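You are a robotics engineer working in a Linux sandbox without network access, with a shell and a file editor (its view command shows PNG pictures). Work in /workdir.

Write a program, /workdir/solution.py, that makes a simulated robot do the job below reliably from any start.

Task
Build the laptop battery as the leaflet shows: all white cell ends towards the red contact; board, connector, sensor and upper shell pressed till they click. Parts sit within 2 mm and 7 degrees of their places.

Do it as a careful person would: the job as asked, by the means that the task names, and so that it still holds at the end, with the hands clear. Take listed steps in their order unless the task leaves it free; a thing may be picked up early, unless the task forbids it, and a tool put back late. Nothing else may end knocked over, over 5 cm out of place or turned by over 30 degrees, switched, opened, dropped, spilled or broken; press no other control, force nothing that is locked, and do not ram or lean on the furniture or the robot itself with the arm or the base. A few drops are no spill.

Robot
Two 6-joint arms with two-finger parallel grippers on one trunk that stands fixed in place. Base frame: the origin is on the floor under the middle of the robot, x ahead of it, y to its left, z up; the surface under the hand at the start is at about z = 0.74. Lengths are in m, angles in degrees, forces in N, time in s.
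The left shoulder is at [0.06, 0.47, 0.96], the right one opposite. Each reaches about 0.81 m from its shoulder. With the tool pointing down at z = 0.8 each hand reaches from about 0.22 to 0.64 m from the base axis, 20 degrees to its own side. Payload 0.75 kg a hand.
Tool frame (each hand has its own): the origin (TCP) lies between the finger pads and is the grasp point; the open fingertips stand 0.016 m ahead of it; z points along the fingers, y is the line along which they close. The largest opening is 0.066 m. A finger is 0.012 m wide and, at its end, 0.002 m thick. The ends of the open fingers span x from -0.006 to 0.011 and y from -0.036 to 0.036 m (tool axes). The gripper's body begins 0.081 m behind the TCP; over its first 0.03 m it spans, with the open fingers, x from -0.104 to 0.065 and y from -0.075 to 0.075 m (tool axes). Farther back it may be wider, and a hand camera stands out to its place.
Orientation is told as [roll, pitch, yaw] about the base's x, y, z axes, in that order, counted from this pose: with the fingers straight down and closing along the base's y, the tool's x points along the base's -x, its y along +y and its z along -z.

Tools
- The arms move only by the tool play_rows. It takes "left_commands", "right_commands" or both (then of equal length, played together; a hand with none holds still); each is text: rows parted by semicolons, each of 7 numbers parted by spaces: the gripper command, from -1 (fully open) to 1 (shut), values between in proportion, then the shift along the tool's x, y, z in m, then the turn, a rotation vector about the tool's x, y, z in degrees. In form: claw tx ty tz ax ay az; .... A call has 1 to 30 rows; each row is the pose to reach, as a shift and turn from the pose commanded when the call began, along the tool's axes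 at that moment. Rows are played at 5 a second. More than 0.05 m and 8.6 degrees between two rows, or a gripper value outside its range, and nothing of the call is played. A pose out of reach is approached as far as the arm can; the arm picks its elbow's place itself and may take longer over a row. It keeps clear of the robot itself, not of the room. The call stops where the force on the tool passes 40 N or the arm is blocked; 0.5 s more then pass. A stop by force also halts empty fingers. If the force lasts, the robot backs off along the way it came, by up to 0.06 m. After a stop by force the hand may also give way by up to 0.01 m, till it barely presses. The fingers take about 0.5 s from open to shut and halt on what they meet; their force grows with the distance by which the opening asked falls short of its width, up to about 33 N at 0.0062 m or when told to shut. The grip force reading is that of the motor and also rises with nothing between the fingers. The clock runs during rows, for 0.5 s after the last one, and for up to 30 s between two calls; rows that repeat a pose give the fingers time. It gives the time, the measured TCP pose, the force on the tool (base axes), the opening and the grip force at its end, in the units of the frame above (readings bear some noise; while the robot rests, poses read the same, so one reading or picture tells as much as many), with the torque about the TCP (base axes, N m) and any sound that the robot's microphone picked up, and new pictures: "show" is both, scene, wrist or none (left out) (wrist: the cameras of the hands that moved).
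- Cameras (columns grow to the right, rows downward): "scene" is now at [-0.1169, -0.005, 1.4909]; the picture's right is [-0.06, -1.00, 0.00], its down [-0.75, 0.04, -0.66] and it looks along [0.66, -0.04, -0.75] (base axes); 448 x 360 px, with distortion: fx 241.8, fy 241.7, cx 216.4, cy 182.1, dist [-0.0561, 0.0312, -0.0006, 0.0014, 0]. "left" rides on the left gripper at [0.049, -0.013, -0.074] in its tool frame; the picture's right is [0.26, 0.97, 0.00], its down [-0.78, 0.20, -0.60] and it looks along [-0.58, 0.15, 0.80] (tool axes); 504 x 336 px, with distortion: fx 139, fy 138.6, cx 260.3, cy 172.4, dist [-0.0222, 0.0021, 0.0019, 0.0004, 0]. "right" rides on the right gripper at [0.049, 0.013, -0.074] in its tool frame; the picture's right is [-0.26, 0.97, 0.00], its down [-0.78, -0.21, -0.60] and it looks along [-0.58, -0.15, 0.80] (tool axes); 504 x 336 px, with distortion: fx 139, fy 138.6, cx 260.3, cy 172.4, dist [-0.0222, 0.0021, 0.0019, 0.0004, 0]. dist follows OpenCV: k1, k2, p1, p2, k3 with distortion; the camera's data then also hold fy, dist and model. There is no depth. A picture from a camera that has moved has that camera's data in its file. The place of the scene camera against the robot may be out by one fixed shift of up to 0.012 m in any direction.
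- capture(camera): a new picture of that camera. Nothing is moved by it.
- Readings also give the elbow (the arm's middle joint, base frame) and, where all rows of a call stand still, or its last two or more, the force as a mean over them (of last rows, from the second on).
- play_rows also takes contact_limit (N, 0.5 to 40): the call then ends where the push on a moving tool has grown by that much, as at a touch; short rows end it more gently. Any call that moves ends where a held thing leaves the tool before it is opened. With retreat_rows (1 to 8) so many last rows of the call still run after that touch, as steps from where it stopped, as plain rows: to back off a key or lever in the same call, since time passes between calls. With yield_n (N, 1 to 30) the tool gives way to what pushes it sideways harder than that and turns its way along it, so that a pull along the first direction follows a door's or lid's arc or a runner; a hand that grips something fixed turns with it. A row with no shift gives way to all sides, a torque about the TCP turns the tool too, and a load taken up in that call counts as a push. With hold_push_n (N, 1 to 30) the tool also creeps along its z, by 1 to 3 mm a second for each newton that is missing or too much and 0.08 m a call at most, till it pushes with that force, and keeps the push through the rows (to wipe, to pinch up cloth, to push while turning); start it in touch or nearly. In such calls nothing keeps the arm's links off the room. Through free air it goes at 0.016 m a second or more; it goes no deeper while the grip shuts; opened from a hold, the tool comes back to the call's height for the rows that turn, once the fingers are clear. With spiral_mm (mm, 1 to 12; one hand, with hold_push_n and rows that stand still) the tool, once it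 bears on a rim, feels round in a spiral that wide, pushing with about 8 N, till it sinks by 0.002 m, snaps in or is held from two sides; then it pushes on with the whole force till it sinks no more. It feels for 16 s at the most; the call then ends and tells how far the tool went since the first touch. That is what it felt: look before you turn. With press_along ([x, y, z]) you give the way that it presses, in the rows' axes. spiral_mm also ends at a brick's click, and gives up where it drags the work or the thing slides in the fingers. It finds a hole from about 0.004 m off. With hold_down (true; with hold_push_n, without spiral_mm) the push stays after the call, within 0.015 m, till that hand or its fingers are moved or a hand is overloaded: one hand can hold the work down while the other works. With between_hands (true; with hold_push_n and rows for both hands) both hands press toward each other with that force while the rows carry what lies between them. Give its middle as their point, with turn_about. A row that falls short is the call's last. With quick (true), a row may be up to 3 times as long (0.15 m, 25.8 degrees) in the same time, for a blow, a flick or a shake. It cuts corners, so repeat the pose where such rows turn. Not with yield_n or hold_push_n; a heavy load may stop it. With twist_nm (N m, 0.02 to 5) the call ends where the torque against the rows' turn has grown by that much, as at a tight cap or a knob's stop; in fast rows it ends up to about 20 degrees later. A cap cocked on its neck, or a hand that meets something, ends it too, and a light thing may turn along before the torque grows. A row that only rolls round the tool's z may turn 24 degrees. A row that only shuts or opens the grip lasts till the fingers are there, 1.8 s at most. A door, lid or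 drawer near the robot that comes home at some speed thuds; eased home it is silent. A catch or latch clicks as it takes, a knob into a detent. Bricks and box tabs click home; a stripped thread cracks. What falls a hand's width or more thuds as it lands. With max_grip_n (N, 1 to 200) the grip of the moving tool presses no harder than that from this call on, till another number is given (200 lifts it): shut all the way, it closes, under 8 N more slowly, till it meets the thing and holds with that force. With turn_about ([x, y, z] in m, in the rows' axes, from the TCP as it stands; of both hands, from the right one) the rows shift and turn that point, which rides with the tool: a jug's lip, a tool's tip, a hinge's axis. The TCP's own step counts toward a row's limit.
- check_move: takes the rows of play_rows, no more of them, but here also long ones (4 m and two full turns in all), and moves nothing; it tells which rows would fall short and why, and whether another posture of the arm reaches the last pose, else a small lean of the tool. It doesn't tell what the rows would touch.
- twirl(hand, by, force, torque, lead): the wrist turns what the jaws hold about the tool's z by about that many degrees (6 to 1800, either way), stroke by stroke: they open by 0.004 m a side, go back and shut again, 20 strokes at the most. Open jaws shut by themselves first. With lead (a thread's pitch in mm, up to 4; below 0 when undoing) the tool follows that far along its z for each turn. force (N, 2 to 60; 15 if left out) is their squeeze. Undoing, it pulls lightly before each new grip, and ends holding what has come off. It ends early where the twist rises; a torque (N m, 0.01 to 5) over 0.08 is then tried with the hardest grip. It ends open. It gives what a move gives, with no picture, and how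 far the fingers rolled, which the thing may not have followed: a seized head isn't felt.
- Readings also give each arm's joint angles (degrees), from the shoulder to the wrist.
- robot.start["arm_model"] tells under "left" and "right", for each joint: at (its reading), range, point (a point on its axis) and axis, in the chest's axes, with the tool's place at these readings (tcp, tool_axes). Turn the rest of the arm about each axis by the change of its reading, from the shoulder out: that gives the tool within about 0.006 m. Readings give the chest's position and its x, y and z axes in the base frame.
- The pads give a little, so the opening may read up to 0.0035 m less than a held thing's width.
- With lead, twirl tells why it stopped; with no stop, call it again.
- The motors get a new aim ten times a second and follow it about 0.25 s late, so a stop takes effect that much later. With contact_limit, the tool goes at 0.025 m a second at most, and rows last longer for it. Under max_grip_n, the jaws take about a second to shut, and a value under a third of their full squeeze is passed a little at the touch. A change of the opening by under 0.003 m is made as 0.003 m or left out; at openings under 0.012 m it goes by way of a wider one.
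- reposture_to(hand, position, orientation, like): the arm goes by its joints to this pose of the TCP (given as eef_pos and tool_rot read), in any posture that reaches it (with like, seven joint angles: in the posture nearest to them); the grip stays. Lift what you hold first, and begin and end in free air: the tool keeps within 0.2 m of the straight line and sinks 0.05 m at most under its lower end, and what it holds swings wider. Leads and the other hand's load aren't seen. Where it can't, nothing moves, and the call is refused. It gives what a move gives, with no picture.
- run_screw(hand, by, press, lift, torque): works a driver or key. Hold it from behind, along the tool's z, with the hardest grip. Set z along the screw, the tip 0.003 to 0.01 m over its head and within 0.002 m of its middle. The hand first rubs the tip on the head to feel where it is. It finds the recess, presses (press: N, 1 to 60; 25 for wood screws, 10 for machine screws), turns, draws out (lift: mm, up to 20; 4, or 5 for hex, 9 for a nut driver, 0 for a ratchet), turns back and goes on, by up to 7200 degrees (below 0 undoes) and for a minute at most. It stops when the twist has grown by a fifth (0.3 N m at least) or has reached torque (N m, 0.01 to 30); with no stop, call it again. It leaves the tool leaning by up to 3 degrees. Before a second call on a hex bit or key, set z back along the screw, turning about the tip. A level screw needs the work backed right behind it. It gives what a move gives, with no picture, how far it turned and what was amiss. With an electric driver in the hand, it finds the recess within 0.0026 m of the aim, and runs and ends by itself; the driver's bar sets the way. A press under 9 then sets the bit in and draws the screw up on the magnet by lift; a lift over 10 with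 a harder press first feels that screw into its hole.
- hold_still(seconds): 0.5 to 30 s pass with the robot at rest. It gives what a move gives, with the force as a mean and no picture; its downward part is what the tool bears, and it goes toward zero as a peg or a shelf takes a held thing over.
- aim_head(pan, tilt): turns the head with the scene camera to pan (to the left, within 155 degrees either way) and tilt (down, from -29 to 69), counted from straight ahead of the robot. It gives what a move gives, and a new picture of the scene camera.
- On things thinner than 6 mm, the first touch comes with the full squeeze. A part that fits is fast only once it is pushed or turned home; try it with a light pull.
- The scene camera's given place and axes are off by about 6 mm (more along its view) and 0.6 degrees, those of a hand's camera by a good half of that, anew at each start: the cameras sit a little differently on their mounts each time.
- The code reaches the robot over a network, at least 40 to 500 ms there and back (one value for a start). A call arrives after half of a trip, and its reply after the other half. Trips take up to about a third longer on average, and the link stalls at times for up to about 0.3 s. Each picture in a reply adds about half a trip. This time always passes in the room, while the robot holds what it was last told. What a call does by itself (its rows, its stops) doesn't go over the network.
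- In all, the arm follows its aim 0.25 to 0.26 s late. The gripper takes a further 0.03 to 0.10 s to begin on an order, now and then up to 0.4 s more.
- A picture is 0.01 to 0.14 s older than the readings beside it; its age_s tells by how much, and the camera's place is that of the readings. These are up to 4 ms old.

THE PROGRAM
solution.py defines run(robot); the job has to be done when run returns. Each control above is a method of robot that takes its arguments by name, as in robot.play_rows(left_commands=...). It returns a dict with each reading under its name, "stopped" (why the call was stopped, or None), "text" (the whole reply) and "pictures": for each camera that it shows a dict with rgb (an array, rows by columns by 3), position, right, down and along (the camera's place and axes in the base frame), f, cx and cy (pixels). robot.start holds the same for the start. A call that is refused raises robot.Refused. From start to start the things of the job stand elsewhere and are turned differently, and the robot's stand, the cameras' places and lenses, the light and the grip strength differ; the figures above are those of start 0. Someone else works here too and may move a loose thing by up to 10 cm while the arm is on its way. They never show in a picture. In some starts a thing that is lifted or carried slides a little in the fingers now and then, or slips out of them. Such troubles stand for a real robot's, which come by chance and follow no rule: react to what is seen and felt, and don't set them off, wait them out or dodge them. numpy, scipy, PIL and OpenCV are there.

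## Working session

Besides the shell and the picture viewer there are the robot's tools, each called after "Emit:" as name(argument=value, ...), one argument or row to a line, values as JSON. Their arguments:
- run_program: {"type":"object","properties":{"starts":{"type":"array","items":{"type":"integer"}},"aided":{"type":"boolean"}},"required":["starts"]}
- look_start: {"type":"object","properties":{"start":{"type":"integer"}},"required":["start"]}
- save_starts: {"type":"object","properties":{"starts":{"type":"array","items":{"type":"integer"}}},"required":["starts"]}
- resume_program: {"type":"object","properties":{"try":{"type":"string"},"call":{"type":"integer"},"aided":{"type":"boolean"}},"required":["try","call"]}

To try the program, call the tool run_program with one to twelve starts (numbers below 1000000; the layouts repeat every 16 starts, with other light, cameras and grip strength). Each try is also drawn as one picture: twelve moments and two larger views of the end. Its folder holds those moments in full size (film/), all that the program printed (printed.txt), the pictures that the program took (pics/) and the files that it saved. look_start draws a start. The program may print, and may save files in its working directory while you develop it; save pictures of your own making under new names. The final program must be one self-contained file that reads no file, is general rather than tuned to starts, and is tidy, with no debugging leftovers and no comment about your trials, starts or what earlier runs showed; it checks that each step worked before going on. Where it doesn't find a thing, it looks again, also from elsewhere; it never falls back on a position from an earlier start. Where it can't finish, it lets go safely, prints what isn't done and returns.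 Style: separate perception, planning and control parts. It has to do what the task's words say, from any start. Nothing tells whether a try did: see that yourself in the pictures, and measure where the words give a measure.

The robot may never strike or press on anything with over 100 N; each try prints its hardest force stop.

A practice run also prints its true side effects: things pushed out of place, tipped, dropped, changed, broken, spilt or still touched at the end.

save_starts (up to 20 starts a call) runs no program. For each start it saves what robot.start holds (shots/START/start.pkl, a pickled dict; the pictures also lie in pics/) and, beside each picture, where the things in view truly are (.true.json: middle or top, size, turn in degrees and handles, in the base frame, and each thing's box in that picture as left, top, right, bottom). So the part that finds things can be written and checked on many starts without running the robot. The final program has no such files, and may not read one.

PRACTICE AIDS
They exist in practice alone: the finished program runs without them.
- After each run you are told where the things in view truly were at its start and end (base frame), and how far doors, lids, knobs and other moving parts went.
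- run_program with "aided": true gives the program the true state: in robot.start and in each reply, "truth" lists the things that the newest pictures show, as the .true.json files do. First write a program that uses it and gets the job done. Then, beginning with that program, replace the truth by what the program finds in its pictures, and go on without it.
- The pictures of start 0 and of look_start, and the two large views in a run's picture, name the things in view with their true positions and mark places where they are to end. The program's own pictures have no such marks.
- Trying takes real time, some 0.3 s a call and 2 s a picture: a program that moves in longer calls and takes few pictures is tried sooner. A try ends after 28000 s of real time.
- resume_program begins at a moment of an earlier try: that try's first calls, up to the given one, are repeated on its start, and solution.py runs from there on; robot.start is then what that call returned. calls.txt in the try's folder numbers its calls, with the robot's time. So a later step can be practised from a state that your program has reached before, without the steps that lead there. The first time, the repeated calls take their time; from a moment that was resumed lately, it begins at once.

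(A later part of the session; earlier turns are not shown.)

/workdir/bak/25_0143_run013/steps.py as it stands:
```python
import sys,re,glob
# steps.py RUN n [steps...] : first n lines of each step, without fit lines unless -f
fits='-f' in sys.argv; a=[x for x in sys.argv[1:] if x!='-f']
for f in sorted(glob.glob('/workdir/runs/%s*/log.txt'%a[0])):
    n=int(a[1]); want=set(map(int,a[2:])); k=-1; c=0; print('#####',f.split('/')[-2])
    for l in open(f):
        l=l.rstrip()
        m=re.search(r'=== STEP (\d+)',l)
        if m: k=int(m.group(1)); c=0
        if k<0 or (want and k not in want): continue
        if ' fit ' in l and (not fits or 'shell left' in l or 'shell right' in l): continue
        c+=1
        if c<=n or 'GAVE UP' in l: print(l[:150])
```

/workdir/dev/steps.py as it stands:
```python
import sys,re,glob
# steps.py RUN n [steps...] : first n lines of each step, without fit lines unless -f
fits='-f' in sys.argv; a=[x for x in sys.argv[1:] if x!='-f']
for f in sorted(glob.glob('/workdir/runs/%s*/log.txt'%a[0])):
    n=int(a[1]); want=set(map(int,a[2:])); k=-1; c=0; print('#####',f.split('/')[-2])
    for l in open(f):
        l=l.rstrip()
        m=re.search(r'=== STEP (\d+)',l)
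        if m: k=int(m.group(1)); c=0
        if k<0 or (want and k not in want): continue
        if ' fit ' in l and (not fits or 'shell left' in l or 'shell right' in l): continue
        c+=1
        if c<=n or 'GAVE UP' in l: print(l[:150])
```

Emit:
run_program(
  starts=[34,35,36,37,38,39,40,41,42,43,44,45],
  aided=true,
)

```text
start 34: the program ran to its end; ended at 668 s after 335 calls; force stops 1, the hardest at 43 N; side effects: none; picture: runs/014_start34/film.png
truly, at the start (base frame, m): minus contact middle [0.328, -0.295, 0.755], turned -89.0 degrees; bridge contact middle [0.329, -0.343, 0.755], turned -89.0 degrees; bridge contact middle [0.394, -0.294, 0.755], turned -89.0 degrees; plus contact middle [0.395, -0.342, 0.755], turned -89.0 degrees; battery cell middle [0.394, 0.054, 0.749], turned 179.0 degrees; battery cell middle [0.282, 0.135, 0.749], turned -77.0 degrees; battery cell middle [0.361, -0.065, 0.749], turned -135.0 degrees; battery cell middle [0.628, -0.053, 0.749], turned -88.0 degrees; battery cell middle [0.34, -0.167, 0.749], turned 152.0 degrees; battery cell middle [0.666, 0.144, 0.749], turned 115.0 degrees; control board middle [0.528, -0.418, 0.743], turned 120.0 degrees; connector middle [0.631, -0.214, 0.743], turned -105.0 degrees; heat sensor middle [0.304, -0.048, 0.743], turned 49.0 degrees; upper battery shell middle [0.533, -0.071, 0.747], turned -86.0 degrees; lower battery shell middle [0.448, -0.09, 0.746], turned -90.0 degrees; cell rest middle [0.467, 0.124, 0.745], turned -91.0 degrees
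truly, at the end (base frame, m): minus contact middle [0.443, 0.015, 0.751], turned -90.0 degrees; bridge contact middle [0.444, -0.124, 0.751], turned 90.0 degrees; bridge contact middle [0.443, -0.055, 0.751], turned 90.0 degrees; battery cell middle [0.394, 0.054, 0.749], turned 179.0 degrees; battery cell middle [0.282, 0.135, 0.749], turned -77.0 degrees; battery cell middle [0.361, -0.065, 0.749], turned -135.0 degrees; battery cell middle [0.628, -0.053, 0.749], turned -88.0 degrees; battery cell middle [0.34, -0.167, 0.749], turned 152.0 degrees; battery cell middle [0.666, 0.144, 0.749], turned 115.0 degrees; control board middle [0.469, -0.04, 0.756], turned 90.0 degrees; heat sensor middle [0.304, -0.048, 0.743], turned 49.0 degrees; upper battery shell middle [0.533, -0.071, 0.747], turned -86.0 degrees; lower battery shell middle [0.448, -0.09, 0.746], turned -90.0 degrees; cell rest middle [0.467, 0.124, 0.745], turned -91.0 degrees; contact rest middle [0.413, -0.291, 0.745], turned -78.0 degrees; swab tube middle [0.598, 0.225, 0.78], turned -90.0 degrees
out of time

start 35: the program ran to its end; ended at 1139 s after 520 calls; force stops 1, the hardest at 40 N; side effects: pack sensor is still touched; picture: runs/014_start35/film.png
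truly, at the start (base frame, m): minus contact middle [0.373, -0.139, 0.755], turned -83.0 degrees; bridge contact middle [0.379, -0.187, 0.755], turned -83.0 degrees; bridge contact middle [0.439, -0.131, 0.755], turned -83.0 degrees; plus contact middle [0.444, -0.179, 0.755], turned -83.0 degrees; battery cell middle [0.288, 0.158, 0.749], turned 178.0 degrees; battery cell middle [0.287, 0.2, 0.749], turned -171.0 degrees; battery cell middle [0.364, 0.16, 0.749], turned -99.0 degrees; battery cell middle [0.301, 0.098, 0.749], turned -38.0 degrees; battery cell middle [0.353, -0.004, 0.749], turned 69.0 degrees; battery cell middle [0.591, 0.201, 0.749], turned 49.0 degrees; control board middle [0.638, -0.129, 0.743], turned -87.0 degrees; connector middle [0.291, -0.022, 0.743], turned -45.0 degrees; heat sensor middle [0.311, -0.214, 0.743], turned -175.0 degrees; upper battery shell middle [0.578, 0.053, 0.747], turned -93.0 degrees; lower battery shell middle [0.448, 0.06, 0.746], turned -90.0 degrees; cell rest middle [0.448, 0.27, 0.745], turned -90.0 degrees
truly, at the end (base frame, m): minus contact middle [0.444, 0.165, 0.751], turned -90.0 degrees; bridge contact middle [0.443, 0.025, 0.751], turned 90.0 degrees; bridge contact middle [0.443, 0.095, 0.751], turned -90.0 degrees; plus contact middle [0.444, -0.045, 0.751], turned 90.0 degrees; battery cell middle [0.288, 0.158, 0.749], turned 178.0 degrees; battery cell middle [0.287, 0.2, 0.749], turned -171.0 degrees; battery cell middle [0.364, 0.16, 0.749], turned -99.0 degrees; battery cell middle [0.301, 0.098, 0.749], turned -38.0 degrees; battery cell middle [0.353, -0.004, 0.749], turned 69.0 degrees; battery cell middle [0.591, 0.201, 0.749], turned 49.0 degrees; control board middle [0.633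, -0.131, 0.743], turned -87.0 degrees; connector middle [0.469, 0.005, 0.754], turned 90.0 degrees; heat sensor middle [0.391, -0.047, 0.863], turned 86.0 degrees; upper battery shell middle [0.578, 0.053, 0.747], turned -93.0 degrees; contact rest middle [0.43, -0.157, 0.745], turned -85.0 degrees; lower battery shell middle [0.448, 0.06, 0.746], turned -90.0 degrees
out of time

start 36: the program ran to its end; ended at 1378 s after 544 calls; force stops 0; side effects: none; picture: runs/014_start36/film.png
truly, at the start (base frame, m): minus contact middle [0.382, -0.047, 0.755], turned -88.0 degrees; bridge contact middle [0.384, -0.095, 0.755], turned -88.0 degrees; bridge contact middle [0.448, -0.045, 0.755], turned -88.0 degrees; plus contact middle [0.45, -0.093, 0.755], turned -88.0 degrees; battery cell middle [0.61, 0.257, 0.749], turned 149.0 degrees; battery cell middle [0.278, 0.34, 0.749], turned 63.0 degrees; battery cell middle [0.358, 0.288, 0.749], turned -180.0 degrees; battery cell middle [0.595, 0.343, 0.749], turned 56.0 degrees; battery cell middle [0.583, 0.048, 0.749], turned -107.0 degrees; battery cell middle [0.605, 0.174, 0.749], turned 164.0 degrees; control board middle [0.501, -0.174, 0.743], turned 22.0 degrees; connector middle [0.396, 0.191, 0.743], turned -84.0 degrees; heat sensor middle [0.452, -0.016, 0.749], turned 162.0 degrees; upper battery shell middle [0.316, 0.14, 0.747], turned 78.0 degrees; red lead middle [0.352, -0.185, 0.742]; wide red plug middle [0.451, -0.16, 0.744], turned -90.0 degrees
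truly, at the end (base frame, m): minus contact middle [0.443, 0.266, 0.751], turned 90.0 degrees; bridge contact middle [0.443, 0.196, 0.751], turned 90.0 degrees; bridge contact middle [0.539, 0.233, 0.742], turned -155.0 degrees; plus contact middle [0.443, 0.056, 0.751], turned -90.0 degrees; battery cell middle [0.61, 0.257, 0.749], turned 149.0 degrees; battery cell middle [0.278, 0.34, 0.749], turned 63.0 degrees; battery cell middle [0.358, 0.288, 0.749], turned -180.0 degrees; battery cell middle [0.595, 0.343, 0.749], turned 56.0 degrees; battery cell middle [0.583, 0.048, 0.749], turned -107.0 degrees; battery cell middle [0.605, 0.174, 0.749], turned 164.0 degrees; control board middle [0.529, -0.161, 0.743], turned 20.0 degrees; connector middle [0.396, 0.191, 0.743], turned -84.0 degrees; heat sensor middle [0.452, -0.016, 0.749], turned 162.0 degrees; upper battery shell middle [0.316, 0.14, 0.747], turned 78.0 degrees; cell rest middle [0.448, 0.37, 0.745], turned -90.0 degrees; white tray middle [0.418, 0.55, 0.757], turned -90.0 degrees
out of time

start 37: the program ran to its end; ended at 1023 s after 481 calls; force stops 0; side effects: pack sensor is still touched; picture: runs/014_start37/film.png
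truly, at the start (base frame, m): minus contact middle [0.361, -0.184, 0.755], turned -91.0 degrees; bridge contact middle [0.36, -0.232, 0.755], turned -91.0 degrees; bridge contact middle [0.427, -0.185, 0.755], turned -91.0 degrees; plus contact middle [0.426, -0.233, 0.755], turned -91.0 degrees; battery cell middle [0.462, 0.156, 0.749], turned 174.0 degrees; battery cell middle [0.303, 0.125, 0.749], turned -135.0 degrees; battery cell middle [0.638, 0.151, 0.749], turned -122.0 degrees; battery cell middle [0.468, 0.22, 0.755], turned -90.0 degrees; battery cell middle [0.324, 0.024, 0.749], turned 117.0 degrees; battery cell middle [0.658, 0.283, 0.749], turned 115.0 degrees; control board middle [0.344, -0.068, 0.743], turned 135.0 degrees; connector middle [0.322, -0.261, 0.748], turned 171.0 degrees; heat sensor middle [0.393, -0.142, 0.743], turned 67.0 degrees; upper battery shell middle [0.565, -0.016, 0.747], turned -74.0 degrees; lower battery shell middle [0.448, 0.01, 0.746], turned -90.0 degrees; cell rest middle [0.448, 0.22, 0.745], turned -90.0 degrees
truly, at the end (base frame, m): minus contact middle [0.443, 0.116, 0.751], turned 90.0 degrees; bridge contact middle [0.443, -0.024, 0.751], turned 90.0 degrees; bridge contact middle [0.443, 0.045, 0.751], turned -90.0 degrees; plus contact middle [0.443, -0.094, 0.751], turned 90.0 degrees; battery cell middle [0.462, 0.156, 0.749], turned 174.0 degrees; battery cell middle [0.303, 0.125, 0.749], turned -135.0 degrees; battery cell middle [0.638, 0.151, 0.749], turned -122.0 degrees; battery cell middle [0.468, 0.22, 0.755], turned -90.0 degrees; battery cell middle [0.324, 0.024, 0.749], turned 117.0 degrees; battery cell middle [0.658, 0.283, 0.749], turned 115.0 degrees; control board middle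 [0.469, 0.061, 0.751], turned 90.0 degrees; connector middle [0.469, -0.045, 0.755], turned 90.0 degrees; heat sensor middle [0.39, -0.032, 0.872], turned 87.0 degrees; upper battery shell middle [0.565, -0.016, 0.747], turned -74.0 degrees; lower battery shell middle [0.448, 0.01, 0.746], turned -90.0 degrees; contact rest middle [0.452, -0.211, 0.745], turned -91.0 degrees
out of time

start 38: the program ran to its end; ended at 1007 s after 500 calls; force stops 0; side effects: pack connector is still touched; picture: runs/014_start38/film.png
truly, at the start (base frame, m): minus contact middle [0.352, -0.071, 0.755], turned -92.0 degrees; bridge contact middle [0.35, -0.118, 0.755], turned -92.0 degrees; bridge contact middle [0.417, -0.073, 0.755], turned -92.0 degrees; plus contact middle [0.416, -0.121, 0.755], turned -92.0 degrees; battery cell middle [0.312, 0.343, 0.749], turned 102.0 degrees; battery cell middle [0.483, 0.254, 0.749], turned -6.0 degrees; battery cell middle [0.433, 0.329, 0.755], turned 92.0 degrees; battery cell middle [0.623, 0.329, 0.749], turned -92.0 degrees; battery cell middle [0.304, 0.116, 0.749], turned -51.0 degrees; battery cell middle [0.379, 0.125, 0.749], turned 114.0 degrees; control board middle [0.334, 0.032, 0.743], turned -33.0 degrees; connector middle [0.571, 0.247, 0.743], turned -17.0 degrees; heat sensor middle [0.502, -0.187, 0.743], turned 65.0 degrees; upper battery shell middle [0.549, 0.103, 0.747], turned -88.0 degrees; contact rest middle [0.443, -0.098, 0.745], turned -92.0 degrees; red lead middle [0.352, -0.235, 0.742]
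truly, at the end (base frame, m): bridge contact middle [0.444, 0.061, 0.755], turned -90.0 degrees; battery cell middle [0.312, 0.343, 0.749], turned 102.0 degrees; battery cell middle [0.483, 0.254, 0.749], turned -6.0 degrees; battery cell middle [0.433, 0.329, 0.755], turned 92.0 degrees; battery cell middle [0.623, 0.329, 0.749], turned -92.0 degrees; battery cell middle [0.304, 0.116, 0.749], turned -51.0 degrees; battery cell middle [0.379, 0.125, 0.749], turned 114.0 degrees; control board middle [0.487, 0.15, 0.748], turned 90.0 degrees; connector middle [0.469, 0.056, 0.788], turned 91.0 degrees; upper battery shell middle [0.544, 0.03, 0.747], turned -79.0 degrees; lower battery shell middle [0.448, 0.096, 0.748], turned -90.0 degrees; contact rest middle [0.442, -0.124, 0.745], turned -101.0 degrees; battery leaflet middle [0.716, 0.047, 0.873], turned -89.0 degrees; yellow lead middle [0.352, -0.355, 0.742]; cell rest middle [0.453, 0.33, 0.745], turned -88.0 degrees; blue lead middle [0.352, -0.475, 0.742]
out of time

start 39: the program ran to its end; ended at 858 s after 396 calls; force stops 0; side effects: none; picture: runs/014_start39/film.png
truly, at the start (base frame, m): minus contact middle [0.301, -0.192, 0.755], turned -93.0 degrees; bridge contact middle [0.299, -0.24, 0.755], turned -93.0 degrees; bridge contact middle [0.367, -0.195, 0.755], turned -93.0 degrees; plus contact middle [0.365, -0.243, 0.755], turned -93.0 degrees; battery cell middle [0.332, 0.126, 0.749], turned -13.0 degrees; battery cell middle [0.355, 0.073, 0.749], turned -16.0 degrees; battery cell middle [0.428, 0.22, 0.755], turned 90.0 degrees; battery cell middle [0.46, 0.151, 0.749], turned 4.0 degrees; battery cell middle [0.298, 0.246, 0.752], turned 156.0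 degrees; battery cell middle [0.626, 0.199, 0.749], turned 137.0 degrees; control board middle [0.331, -0.064, 0.743], turned 95.0 degrees; connector middle [0.597, -0.254, 0.743], turned -139.0 degrees; heat sensor middle [0.512, -0.116, 0.743], turned 153.0 degrees; upper battery shell middle [0.603, -0.014, 0.747], turned -89.0 degrees; contact rest middle [0.392, -0.22, 0.745], turned -93.0 degrees; cell rest middle [0.448, 0.22, 0.745], turned -90.0 degrees
truly, at the end (base frame, m): minus contact middle [0.443, 0.115, 0.751], turned 90.0 degrees; bridge contact middle [0.292, -0.295, 0.744], turned -40.0 degrees; bridge contact middle [0.443, 0.045, 0.751], turned 90.0 degrees; plus contact middle [0.365, -0.245, 0.755], turned -93.0 degrees; battery cell middle [0.332, 0.126, 0.749], turned -13.0 degrees; battery cell middle [0.355, 0.073, 0.749], turned -16.0 degrees; battery cell middle [0.428, 0.22, 0.755], turned 90.0 degrees; battery cell middle [0.46, 0.151, 0.749], turned 4.0 degrees; battery cell middle [0.298, 0.246, 0.752], turned 156.0 degrees; battery cell middle [0.626, 0.199, 0.749], turned 137.0 degrees; control board middle [0.331, -0.064, 0.743], turned 95.0 degrees; connector middle [0.597, -0.254, 0.743], turned -139.0 degrees; heat sensor middle [0.512, -0.116, 0.743], turned 153.0 degrees; upper battery shell middle [0.603, -0.014, 0.747], turned -89.0 degrees; red lead middle [0.352, -0.335, 0.742]; contact rest middle [0.39, -0.222, 0.745], turned -92.0 degrees
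out of time

start 40: the program ran to its end; ended at 820 s after 424 calls; force stops 0; side effects: pack connector is still touched; picture: runs/014_start40/film.png
truly, at the start (base frame, m): minus contact middle [0.424, -0.251, 0.755], turned -87.0 degrees; bridge contact middle [0.427, -0.299, 0.755], turned -87.0 degrees; bridge contact middle [0.49, -0.248, 0.755], turned -87.0 degrees; plus contact middle [0.492, -0.296, 0.755], turned -87.0 degrees; battery cell middle [0.335, 0.21, 0.755], turned 6.0 degrees; battery cell middle [0.311, -0.014, 0.749], turned 157.0 degrees; battery cell middle [0.465, 0.104, 0.749], turned -180.0 degrees; battery cell middle [0.338, 0.116, 0.754], turned 70.0 degrees; battery cell middle [0.287, 0.07, 0.749], turned 110.0 degrees; battery cell middle [0.623, 0.219, 0.749], turned 1.0 degrees; control board middle [0.31, -0.278, 0.743], turned 168.0 degrees; connector middle [0.328, -0.145, 0.743], turned -117.0 degrees; heat sensor middle [0.619, -0.171, 0.743], turned -116.0 degrees; upper battery shell middle [0.566, -0.02, 0.747], turned 90.0 degrees; cell rest middle [0.448, 0.17, 0.745], turned -90.0 degrees; lower battery shell middle [0.448, -0.04, 0.746], turned -90.0 degrees
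truly, at the end (base frame, m): minus contact middle [0.444, 0.067, 0.751], turned -90.0 degrees; bridge contact middle [0.444, -0.005, 0.751], turned 90.0 degrees; bridge contact middle [0.444, -0.075, 0.751], turned 90.0 degrees; plus contact middle [0.444, -0.145, 0.751], turned -90.0 degrees; battery cell middle [0.335, 0.21, 0.755], turned 6.0 degrees; battery cell middle [0.311, -0.014, 0.749], turned 157.0 degrees; battery cell middle [0.465, 0.104, 0.749], turned -180.0 degrees; battery cell middle [0.338, 0.116, 0.754], turned 70.0 degrees; battery cell middle [0.287, 0.07, 0.749], turned 110.0 degrees; battery cell middle [0.623, 0.219, 0.749], turned 1.0 degrees; control board middle [0.47, 0.011, 0.751], turned 90.0 degrees; connector middle [0.471, -0.096, 0.782], turned 91.0 degrees; heat sensor middle [0.619, -0.171, 0.743], turned -116.0 degrees; upper battery shell middle [0.566, -0.02, 0.747], turned 90.0 degrees; lower battery shell middle [0.449, -0.04, 0.746], turned -90.0 degrees; contact rest middle [0.517, -0.271, 0.745], turned -86.0 degrees
out of time

start 41: the program ran to its end; ended at 875 s after 513 calls; force stops 0; side effects: none; picture: runs/014_start41/film.png
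truly, at the start (base frame, m): minus contact middle [0.406, -0.231, 0.755], turned -90.0 degrees; bridge contact middle [0.406, -0.279, 0.755], turned -90.0 degrees; plus contact middle [0.472, -0.279, 0.755], turned -90.0 degrees; battery cell middle [0.372, 0.184, 0.755], turned -90.0 degrees; battery cell middle [0.399, -0.036, 0.749], turned -122.0 degrees; battery cell middle [0.418, -0.136, 0.749], turned -64.0 degrees; battery cell middle [0.662, 0.082, 0.749], turned 6.0 degrees; battery cell middle [0.654, 0.164, 0.749], turned 131.0 degrees; battery cell middle [0.408, 0.063, 0.749], turned 162.0 degrees; control board middle [0.658, -0.239, 0.743], turned 60.0 degrees; connector middle [0.338, 0.057, 0.743], turned 146.0 degrees; heat sensor middle [0.398, -0.384, 0.743], turned 179.0 degrees; upper battery shell middle [0.661, -0.062, 0.747], turned -80.0 degrees; red lead middle [0.402, -0.385, 0.742]; yellow lead middle [0.402, -0.505, 0.742]; wide red plug middle [0.5, -0.36, 0.744], turned -90.0 degrees
truly, at the end (base frame, m): bridge contact middle [0.493, -0.075, 0.751], turned 90.0 degrees; bridge contact middle [0.493, -0.005, 0.751], turned 90.0 degrees; plus contact middle [0.493, -0.147, 0.751], turned -90.0 degrees; battery cell middle [0.372, 0.184, 0.755], turned -90.0 degrees; battery cell middle [0.399, -0.036, 0.749], turned -122.0 degrees; battery cell middle [0.418, -0.136, 0.749], turned -64.0 degrees; battery cell middle [0.662, 0.082, 0.749], turned 6.0 degrees; battery cell middle [0.654, 0.164, 0.749], turned 131.0 degrees; battery cell middle [0.408, 0.063, 0.749], turned 162.0 degrees; control board middle [0.519, 0.011, 0.751], turned 90.0 degrees; connector middle [0.519, -0.096, 0.754], turned 89.0 degrees; heat sensor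 middle [0.398, -0.384, 0.743], turned 179.0 degrees; upper battery shell middle [0.661, -0.062, 0.747], turned -80.0 degrees; lower battery shell middle [0.498, -0.04, 0.746], turned -90.0 degrees; contact rest middle [0.498, -0.256, 0.745], turned -90.0 degrees; wide red plug middle [0.5, -0.36, 0.744], turned -90.0 degrees
out of time

start 42: the program ran to its end; ended at 1036 s after 417 calls; force stops 0; side effects: pack connector is still touched; picture: runs/014_start42/film.png
truly, at the start (base frame, m): minus contact middle [0.412, -0.136, 0.755], turned -92.0 degrees; bridge contact middle [0.41, -0.184, 0.755], turned -92.0 degrees; bridge contact middle [0.478, -0.138, 0.755], turned -92.0 degrees; plus contact middle [0.476, -0.186, 0.755], turned -92.0 degrees; battery cell middle [0.376, 0.098, 0.749], turned 21.0 degrees; battery cell middle [0.438, 0.27, 0.755], turned 90.0 degrees; battery cell middle [0.436, -0.035, 0.749], turned 94.0 degrees; battery cell middle [0.388, 0.153, 0.749], turned -167.0 degrees; battery cell middle [0.326, 0.247, 0.749], turned 51.0 degrees; battery cell middle [0.411, 0.194, 0.749], turned 174.0 degrees; control board middle [0.339, -0.1, 0.743], turned -86.0 degrees; connector middle [0.351, -0.009, 0.743], turned -1.0 degrees; heat sensor middle [0.361, 0.041, 0.743], turned -45.0 degrees; upper battery shell middle [0.63, 0.05, 0.747], turned -88.0 degrees; lower battery shell middle [0.498, 0.06, 0.746], turned -90.0 degrees; cell rest middle [0.498, 0.27, 0.745], turned -90.0 degrees
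truly, at the end (base frame, m): minus contact middle [0.493, 0.166, 0.751], turned 90.0 degrees; bridge contact middle [0.493, 0.026, 0.751], turned -89.0 degrees; bridge contact middle [0.493, 0.095, 0.751], turned 90.0 degrees; plus contact middle [0.493, -0.044, 0.751], turned 90.0 degrees; battery cell middle [0.376, 0.098, 0.749], turned 21.0 degrees; battery cell middle [0.438, 0.27, 0.755], turned 90.0 degrees; battery cell middle [0.436, -0.035, 0.749], turned 94.0 degrees; battery cell middle [0.388, 0.153, 0.749], turned -167.0 degrees; battery cell middle [0.326, 0.247, 0.749], turned 51.0 degrees; battery cell middle [0.411, 0.194, 0.749], turned 174.0 degrees; control board middle [0.519, 0.112, 0.751], turned 90.0 degrees; connector middle [0.607, -0.176, 0.844], turned 66.0 degrees; heat sensor middle [0.361, 0.041, 0.743], turned -45.0 degrees; upper battery shell middle [0.63, 0.05, 0.747], turned -88.0 degrees; contact rest middle [0.503, -0.165, 0.745], turned -92.0 degrees; wide red plug middle [0.501, -0.26, 0.744], turned -90.0 degrees
out of time

start 43: the program ran to its end; ended at 771 s after 374 calls; force stops 0; side effects: none; picture: runs/014_start43/film.png
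truly, at the start (base frame, m): minus contact middle [0.405, -0.115, 0.755], turned -98.0 degrees; bridge contact middle [0.399, -0.162, 0.755], turned -98.0 degrees; bridge contact middle [0.471, -0.124, 0.755], turned -98.0 degrees; plus contact middle [0.464, -0.171, 0.755], turned -98.0 degrees; battery cell middle [0.355, 0.105, 0.749], turned 2.0 degrees; battery cell middle [0.644, 0.218, 0.752], turned 153.0 degrees; battery cell middle [0.437, 0.101, 0.749], turned -84.0 degrees; battery cell middle [0.331, 0.295, 0.749], turned 178.0 degrees; battery cell middle [0.4, -0.01, 0.749], turned 124.0 degrees; battery cell middle [0.71, 0.329, 0.749], turned 96.0 degrees; control board middle [0.645, -0.131, 0.747], turned -139.0 degrees; connector middle [0.423, 0.174, 0.743], turned 65.0 degrees; heat sensor middle [0.355, -0.279, 0.743], turned -1.0 degrees; upper battery shell middle [0.592, 0.062, 0.747], turned -92.0 degrees; lower battery shell middle [0.498, 0.06, 0.746], turned -90.0 degrees; contact rest middle [0.493, -0.151, 0.745], turned -98.0 degrees
truly, at the end (base frame, m): minus contact middle [0.494, 0.164, 0.751], turned -90.0 degrees; bridge contact middle [0.494, 0.095, 0.751], turned 89.0 degrees; bridge contact middle [0.494, 0.025, 0.751], turned 90.0 degrees; plus contact middle [0.398, -0.101, 0.748], turned 94.0 degrees; battery cell middle [0.355, 0.105, 0.749], turned 2.0 degrees; battery cell middle [0.644, 0.218, 0.752], turned 153.0 degrees; battery cell middle [0.437, 0.101, 0.749], turned -84.0 degrees; battery cell middle [0.331, 0.295, 0.749], turned 178.0 degrees; battery cell middle [0.4, -0.01, 0.749], turned 124.0 degrees; battery cell middle [0.71, 0.329, 0.749], turned 96.0 degrees; control board middle [0.644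, -0.131, 0.747], turned -138.0 degrees; connector middle [0.423, 0.174, 0.743], turned 65.0 degrees; heat sensor middle [0.355, -0.279, 0.743], turned -1.0 degrees; upper battery shell middle [0.592, 0.062, 0.747], turned -92.0 degrees; yellow lead middle [0.402, -0.405, 0.742]; red lead middle [0.402, -0.285, 0.742]
out of time

start 44: the program ran to its end; ended at 1041 s after 523 calls; force stops 0; side effects: pack connector is still touched; picture: runs/014_start44/film.png
truly, at the start (base frame, m): minus contact middle [0.34, -0.241, 0.755], turned -81.0 degrees; bridge contact middle [0.348, -0.289, 0.755], turned -81.0 degrees; bridge contact middle [0.405, -0.231, 0.755], turned -81.0 degrees; plus contact middle [0.413, -0.278, 0.755], turned -81.0 degrees; battery cell middle [0.297, -0.008, 0.749], turned 89.0 degrees; battery cell middle [0.274, 0.142, 0.749], turned -80.0 degrees; battery cell middle [0.329, 0.069, 0.749], turned -151.0 degrees; battery cell middle [0.673, 0.179, 0.749], turned -157.0 degrees; battery cell middle [0.508, 0.17, 0.755], turned -90.0 degrees; battery cell middle [0.453, 0.116, 0.755], turned 118.0 degrees; control board middle [0.359, -0.041, 0.743], turned 111.0 degrees; connector middle [0.342, -0.195, 0.747], turned 46.0 degrees; heat sensor middle [0.596, -0.219, 0.743], turned 26.0 degrees; upper battery shell middle [0.566, -0.026, 0.747], turned -101.0 degrees; contact rest middle [0.435, -0.25, 0.745], turned -81.0 degrees; wide red plug middle [0.45, -0.36, 0.744], turned -90.0 degrees
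truly, at the end (base frame, m): minus contact middle [0.444, 0.067, 0.751], turned -90.0 degrees; bridge contact middle [0.444, -0.075, 0.751], turned -90.0 degrees; bridge contact middle [0.444, -0.005, 0.751], turned 90.0 degrees; plus contact middle [0.444, -0.144, 0.751], turned -90.0 degrees; battery cell middle [0.297, -0.008, 0.749], turned 89.0 degrees; battery cell middle [0.274, 0.142, 0.749], turned -80.0 degrees; battery cell middle [0.329, 0.069, 0.749], turned -151.0 degrees; battery cell middle [0.673, 0.179, 0.749], turned -157.0 degrees; battery cell middle [0.508, 0.17, 0.755], turned -90.0 degrees; battery cell middle [0.453, 0.116, 0.755], turned 118.0 degrees; control board middle [0.47, 0.011, 0.751], turned 90.0 degrees; connector middle [0.471, -0.093, 0.786], turned 90.0 degrees; heat sensor middle [0.596, -0.219, 0.743], turned 26.0 degrees; upper battery shell middle [0.566, -0.026, 0.747], turned -101.0 degrees; lower battery shell middle [0.448, -0.04, 0.746], turned -90.0 degrees; contact rest middle [0.435, -0.251, 0.745], turned -81.0 degrees
out of time

start 45: the program ran to its end; ended at 788 s after 329 calls; force stops 1, the hardest at 40 N; side effects: none; picture: runs/014_start45/film.png
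truly, at the start (base frame, m): minus contact middle [0.392, -0.208, 0.755], turned -102.0 degrees; bridge contact middle [0.382, -0.255, 0.755], turned -102.0 degrees; bridge contact middle [0.456, -0.221, 0.755], turned -102.0 degrees; plus contact middle [0.447, -0.268, 0.755], turned -102.0 degrees; battery cell middle [0.308, 0.223, 0.749], turned -148.0 degrees; battery cell middle [0.409, 0.126, 0.755], turned -28.0 degrees; battery cell middle [0.31, -0.064, 0.749], turned 128.0 degrees; battery cell middle [0.374, -0.003, 0.749], turned 101.0 degrees; battery cell middle [0.585, 0.098, 0.749], turned 179.0 degrees; battery cell middle [0.305, 0.039, 0.749], turned 136.0 degrees; control board middle [0.535, -0.208, 0.749], turned 127.0 degrees; connector middle [0.611, -0.255, 0.748], turned 47.0 degrees; heat sensor middle [0.384, -0.074, 0.743], turned -68.0 degrees; upper battery shell middle [0.563, -0.04, 0.747], turned -90.0 degrees; lower battery shell middle [0.448, -0.04, 0.746], turned -90.0 degrees; cell rest middle [0.448, 0.17, 0.745], turned -90.0 degrees
truly, at the end (base frame, m): minus contact middle [0.444, 0.065, 0.751], turned 90.0 degrees; bridge contact middle [0.444, -0.075, 0.751], turned 90.0 degrees; plus contact middle [0.444, -0.145, 0.751], turned -90.0 degrees; battery cell middle [0.308, 0.223, 0.749], turned -148.0 degrees; battery cell middle [0.409, 0.126, 0.755], turned -28.0 degrees; battery cell middle [0.31, -0.064, 0.749], turned 128.0 degrees; battery cell middle [0.371, -0.004, 0.749], turned 101.0 degrees; battery cell middle [0.585, 0.098, 0.749], turned 179.0 degrees; battery cell middle [0.305, 0.039, 0.749], turned 136.0 degrees; control board middle [0.47, 0.011, 0.751], turned 90.0 degrees; connector middle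 [0.452, -0.024, 0.751], turned -90.0 degrees; heat sensor middle [0.384, -0.074, 0.743], turned -68.0 degrees; upper battery shell middle [0.563, -0.04, 0.747], turned -90.0 degrees; red lead middle [0.352, -0.385, 0.742]; yellow lead middle [0.352, -0.505, 0.742]; white tray middle [0.418, 0.35, 0.757], turned -90.0 degrees
out of time
```

```bash
cd /workdir && for r in runs/014_*; do echo "## $r"; grep -E "=== STEP|GAVE UP|OUT OF" $r/log.txt | sed -E 's/\[([0-9]+) ([0-9]+)\] === STEP ([0-9]+).*/\3@\2/; s/.*GAVE UP.*/GAVEUP/; s/.*OUT OF.*/OUT/' | tr '\n' ' '; echo; grep TROUBLE $r/log.txt | sed -E 's/.*TROUBLE //' | sort | uniq -c | sort -rn | head -8; done
```

```text
## runs/014_start34
0@98 1@170 2@229 3@271 4@315 OUT 
      2 the control board is not where it was seen
      1 the right arm was stopped
## runs/014_start35
0@95 1@196 2@296 3@343 4@383 GAVEUP 5@714 6@805 OUT 
      8 the fingers have not got the heat sensor
      5 the control board is not where it was seen
      1 the right arm was stopped
      1 the fingers do not get to the heat sensor
## runs/014_start36
0@108 1@193 2@578 GAVEUP 3@912 4@1038 OUT 
     12 the fingers have not got the bridge contact
      4 the bridge contact is not where it was seen
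      3 the fingers do not get to the control board
      2 the control board is not where it was seen
      2 the bridge contact cannot be picked up
      1 the fingers do not get to the bridge contact
## runs/014_start37
0@98 1@198 2@272 3@321 4@367 5@511 6@668 OUT 
      9 the fingers have not got the heat sensor
## runs/014_start38
0@99 1@169 2@249 3@328 4@385 GAVEUP 5@634 OUT 
      3 the connector does not find its slot
      1 the control board has slipped out
## runs/014_start39
0@102 1@198 2@508 OUT 
     17 the fingers have not got the bridge contact
      2 the bridge contact is not where it was seen
      2 the bridge contact cannot be picked up
## runs/014_start40
0@102 1@209 2@275 3@348 4@397 5@478 OUT 
      2 the connector does not find its slot
## runs/014_start41
0@96 1@200 2@315 3@372 4@412 5@518 OUT 
## runs/014_start42
0@108 1@233 2@331 3@453 4@513 5@632 OUT 
      1 the connector does not find its slot
## runs/014_start43
0@100 1@197 2@288 3@412 OUT 
     11 the fingers have not got the plus contact
      2 the plus contact cannot be picked up
      2 the fingers do not get to the plus contact
## runs/014_start44
0@100 1@279 2@331 3@506 4@539 5@615 OUT 
      3 the connector does not find its slot
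      2 the bridge contact is not where it was seen
## runs/014_start45
0@98 1@192 2@250 3@303 4@339 5@443 OUT 
      1 the left arm was stopped
      1 the fingers have not got the control board
      1 the connector has slipped out
```

```bash
cd /workdir && python3 dev/steps.py 014_start41 110 5 -f
```

```text
##### 014_start41
[267 518] === STEP 5 connector cpu 69
[267 518] plan connector 3.3 (left,False) (right,True) [340.0 65.0 743.0]
[268 522]  fit 104 lying connector agr 0.60 len 175 [1.0 0.1 -1.6 0.5 -0.7 2.3] share 0.85 [0.0 0.0]
[268 522]    truth lying err [-0.0 0.1 -1.6] tool [0.1 -0.1 1.6] start off 1.0 tilt 90
[269 524]  fit 105 lying connector agr 0.59 len 388 [0.1 0.1 -1.6 -0.5 0.2 -0.0] share 0.81 [0.0 0.0]
[269 524]    truth lying err [0.0 0.2 -1.6] tool [0.2 -0.1 1.6] start off 0.1 tilt 90
[271 527] at the grasp left [0.3 -0.6 1.0]
[272 528] gap 33.0 of 34.0
[273 530]  fit 106 held connector agr 0.49 len 241 [-0.3 0.0 1.5 0.3 -1.5 0.2] share 0.65 [0.0 0.0]
[273 530]    truth held err [0.4 0.8 -1.9] tool [0.8 -0.1 1.9] start off 1.1 tilt 90
[273 530] plan connector 3.0 (left,False) (right,True) [340.4 64.8 768.1]
[275 538]   pins side 1 facing 0.30 shown 57 period 6.7 swing 0.199 share 0.95
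[275 538]   pins side -1 facing 0.30 shown 57 period 6.7 swing 0.199 share 0.95
[275 538]  fit 107 held connector agr 0.31 len 234 [-0.4 0.1 0.6 -0.1 1.1 0.2] share 0.55 [0.0 -4.1]
[275 538]    truth held err [-0.9 0.7 -1.7] tool [-1.3 1.1 1.0] start off 1.4 tilt 63
[278 547]   pins side 1 facing 0.93 shown 57 period 4.2 swing 0.141 share 1.17
[278 547]   pins side -1 facing 0.93 shown 57 period 4.2 swing 0.140 share 1.17
[278 547]  fit 108 offered connector agr 0.31 len 418 [0.1 3.7 1.8 -0.9 0.8 0.7] share 0.62 [0.0 -11.9]
[278 547]    truth offered err [-0.8 3.4 -1.9] tool [-0.9 0.0 3.8] start off 3.8 tilt 63
[279 549]   pins side 1 facing 0.87 shown 57 period 4.7 swing 0.183 share 1.26
[279 549]   pins side -1 facing 0.87 shown 57 period 4.7 swing 0.183 share 1.26
[279 549]  fit 109 offered connector agr 0.30 len 828 [0.7 -2.5 1.3 0.5 -0.3 -1.8] share 0.51 [0.0 -20.0]
[279 549]    truth offered err [-0.1 0.8 -0.6] tool [-0.1 0.1 1.0] start off 3.9 tilt 62
[280 551] at the grasp right [-1.0 0.2 0.5]
[281 552] gap 5.4 of 6.0
[285 561]   pins side 1 facing 0.86 shown 57 period 5.1 swing 0.178 share 1.11
[285 561]   pins side -1 facing 0.86 shown 57 period 5.1 swing 0.178 share 1.11
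[285 561]  fit 110 held connector agr 0.18 len 133 [0.6 0.0 0.0 0.2 -0.6 0.0] share 0.32 [0.0 -28.7]
[285 561]    truth held err [-0.2 0.4 -0.7] tool [-0.3 0.4 0.7] start off 1.2 tilt 62
[285 561] plan connector 0.6 (right,False) [412.8 20.4 849.3]
[286 565]   pins side 1 facing 0.87 shown 57 period 5.2 swing 0.222 share 1.34
[286 565]   pins side -1 facing 0.88 shown 57 period 5.2 swing 0.223 share 1.34
[286 565]  fit 112 held connector agr 0.40 len 136 [0.3 -0.2 -0.6 0.1 -1.8 -0.2] share 0.40 [0.0 -37.8]
[286 565]    truth held err [0.3 -0.6 -0.7] tool [-0.7 0.3 0.5] start off 1.5 tilt 10
[287 567]   pins side 1 facing 0.87 shown 57 period 5.2 swing 0.218 share 1.31
[287 567]   pins side -1 facing 0.87 shown 57 period 5.2 swing 0.218 share 1.32
[287 567]  fit 114 held connector agr 0.38 len 136 [0.1 0.0 0.0 -0.4 -0.0 0.0] share 0.36 [0.0 -46.9]
[287 567]    truth held err [0.6 -0.9 -0.7] tool [-1.0 0.6 0.5] start off 1.3 tilt 12
[291 572] hover toe 12.5 heel 18.5 back 3.4 across 0.6
[292 574] dip toe 3.7 heel 9.7 back 0.2 across 1.3 wanted 1.7
[293 575] slide toe 3.7 heel 9.5 back -0.9 across 0.8
[294 577] heel toe 4.5 heel 8.0 back -1.6 across 1.1
[295 578] slide toe 5.1 heel 10.4 back -1.8 across 0.7
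[296 579] heel toe 5.6 heel 9.0 back -2.0 across 1.0
[297 581] slide toe 3.1 heel 8.3 back -1.6 across 0.9
[298 582] heel toe 5.2 heel 8.1 back -1.9 across 0.8
[299 584]   pins side 1 facing 0.88 shown 57 period 5.2 swing 0.223 share 1.34
[299 584]   pins side -1 facing 0.88 shown 57 period 5.2 swing 0.222 share 1.34
[299 584]  fit 116 held connector agr 0.37 len 137 [0.0 0.0 -0.0 0.1 -0.1 0.0] share 0.36 [0.0 -56.0]
[299 584]    truth held err [-0.3 -0.4 -1.0] tool [-0.6 -0.3 0.9] start off 1.2 tilt 12
[301 586] hover toe 12.6 heel 18.7 back 3.0 across -0.4
[302 588] dip toe 2.9 heel 8.9 back 2.4 across -0.7 wanted 1.7
[303 590] slide toe 2.9 heel 8.6 back -0.6 across 0.3
[304 591] heel toe 3.6 heel 7.0 back -1.2 across 0.5
[305 592] slide toe 3.4 heel 8.8 back -1.3 across 0.4
[306 593] heel toe 4.7 heel 8.0 back -1.5 across 0.6
[307 595] slide toe 4.8 heel 10.2 back -1.6 across 0.3
[308 596] heel toe 7.3 heel 10.3 back -2.3 across 1.0
[309 597]   pins side 1 facing 0.88 shown 57 period 5.2 swing 0.225 share 1.35
[309 597]   pins side -1 facing 0.88 shown 57 period 5.2 swing 0.225 share 1.35
[309 597]  fit 118 held connector agr 0.38 len 136 [0.0 0.0 -0.0 -0.0 0.0 0.0] share 0.46 [0.0 -65.1]
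[309 597]    truth held err [-0.8 0.7 -0.9] tool [0.5 -0.8 1.0] start off 1.4 tilt 12
[313 602] hover toe 11.8 heel 17.6 back 1.1 across 0.3
[314 604] dip toe 8.2 heel 14.3 back 3.9 across 1.3 wanted 1.7
[315 605]   pins side 1 facing 0.88 shown 57 period 5.2 swing 0.220 share 1.32
[315 605]   pins side -1 facing 0.88 shown 57 period 5.2 swing 0.220 share 1.32
[315 605]  fit 120 held connector agr 0.38 len 136 [0.0 0.0 -0.0 0.0 -0.0 0.1] share 0.40 [0.0 -74.2]
[315 605]    truth held err [-0.7 -0.4 -0.8] tool [-0.6 -0.6 0.7] start off 1.1 tilt 12
[316 607] hover toe 12.6 heel 18.7 back 3.2 across -0.8
[317 609] dip toe 0.6 heel 6.5 back 2.3 across -0.7 wanted 1.7
[318 610] slide toe 2.4 heel 8.2 back -0.8 across 0.0
[319 612] heel toe 3.8 heel 7.3 back -1.0 across 0.2
[320 613] slide toe 4.3 heel 9.9 back -1.2 across 0.3
[321 614] heel toe 4.0 heel 7.2 back -1.4 across 0.7
[322 616] slide toe 3.6 heel 8.7 back -1.4 across 0.4
[323 617] heel toe 5.1 heel 8.2 back -1.7 across 0.8
[324 618]   pins side 1 facing 0.88 shown 57 period 5.2 swing 0.225 share 1.35
[324 618]   pins side -1 facing 0.88 shown 57 period 5.2 swing 0.225 share 1.35
[324 618]  fit 122 held connector agr 0.37 len 136 [0.0 0.0 -0.0 -0.1 0.0 -0.0] share 0.38 [0.0 -83.3]
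[324 618]    truth held err [-0.1 0.8 -0.7] tool [0.7 -0.1 0.8] start off 1.1 tilt 12
[328 623] hover toe 14.6 heel 20.6 back 2.8 across 0.7
[329 625] dip toe 7.2 heel 13.3 back 3.3 across -0.3 wanted 1.7
[330 627]   pins side 1 facing 0.88 shown 57 period 5.2 swing 0.250 share 1.49
[330 627]   pins side -1 facing 0.88 shown 57 period 5.2 swing 0.250 share 1.49
[330 627]  fit 124 held connector agr 0.32 len 135 [-0.1 0.0 -0.0 -0.1 -0.6 0.2] share 0.40 [0.0 -92.6]
[330 627]    truth held err [-0.2 0.8 -0.6] tool [0.7 -0.2 0.8] start off 1.2 tilt 9
[332 630] hover toe 11.5 heel 17.4 back 2.3 across 1.4
[333 632] dip toe 2.2 heel 8.2 back 1.7 across 0.4 wanted 1.7
[334 633] slide toe 2.5 heel 8.5 back 0.5 across 0.4
[335 634] heel toe 2.9 heel 6.5 back 0.1 across 0.7
[336 636] slide toe 3.3 heel 8.9 back -0.1 across 0.5
[337 637] heel toe 2.9 heel 6.3 back -0.1 across 0.6
[338 638] level toe 3.8 heel 4.0 back 0.1 across 0.6
[339 640]   pins side 1 facing 0.88 shown 57 period 5.2 swing 0.245 share 1.46
[339 640]   pins side -1 facing 0.88 shown 57 period 5.2 swing 0.245 share 1.46
[339 640]  fit 126 held connector agr 0.40 len 102 [-0.0 -0.0 -0.1 -0.1 -0.2 0.2] share 0.38 [0.0 -101.8]
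[339 640]    truth held err [-0.2 0.1 -0.8] tool [0.1 -0.2 0.8] start off 1.0 tilt 1
[339 640] down toe 3.1 heel 3.1 back 0.2 across 0.3
[341 642] SOUND ['heard: snap']
[344 646]   pins side 1 facing 0.88 shown 57 period 5.3 swing 0.242 share 1.44
[344 646]   pins side -1 facing 0.88 shown 57 period 5.3 swing 0.242 share 1.44
[344 646]  fit 128 held connector agr 0.40 len 100 [0.0 -0.0 -0.1 -0.0 -0.2 0.1] share 0.26 [0.0 -111.1]
[344 646]    truth held err [-0.4 0.1 -1.2] tool [0.0 -0.4 1.2] start off 1.3 tilt 0
[344 646] down toe -1.3 heel -1.2 back 0.2 across -0.0
[345 648] press 6 reads 14 [-0.1 -0.0 -0.0]
[346 649] press 8 reads 17 [-0.2 0.0 -0.1]
[347 650] press 10 reads 22 [-0.2 0.0 -0.1]
[348 651] press 12 reads 19 [-0.2 0.1 -0.1]
[349 652] press 14 reads 21 [-0.2 0.1 -0.1]
[350 653] press 16 reads 20 [-1.0 0.1 -0.5]
```

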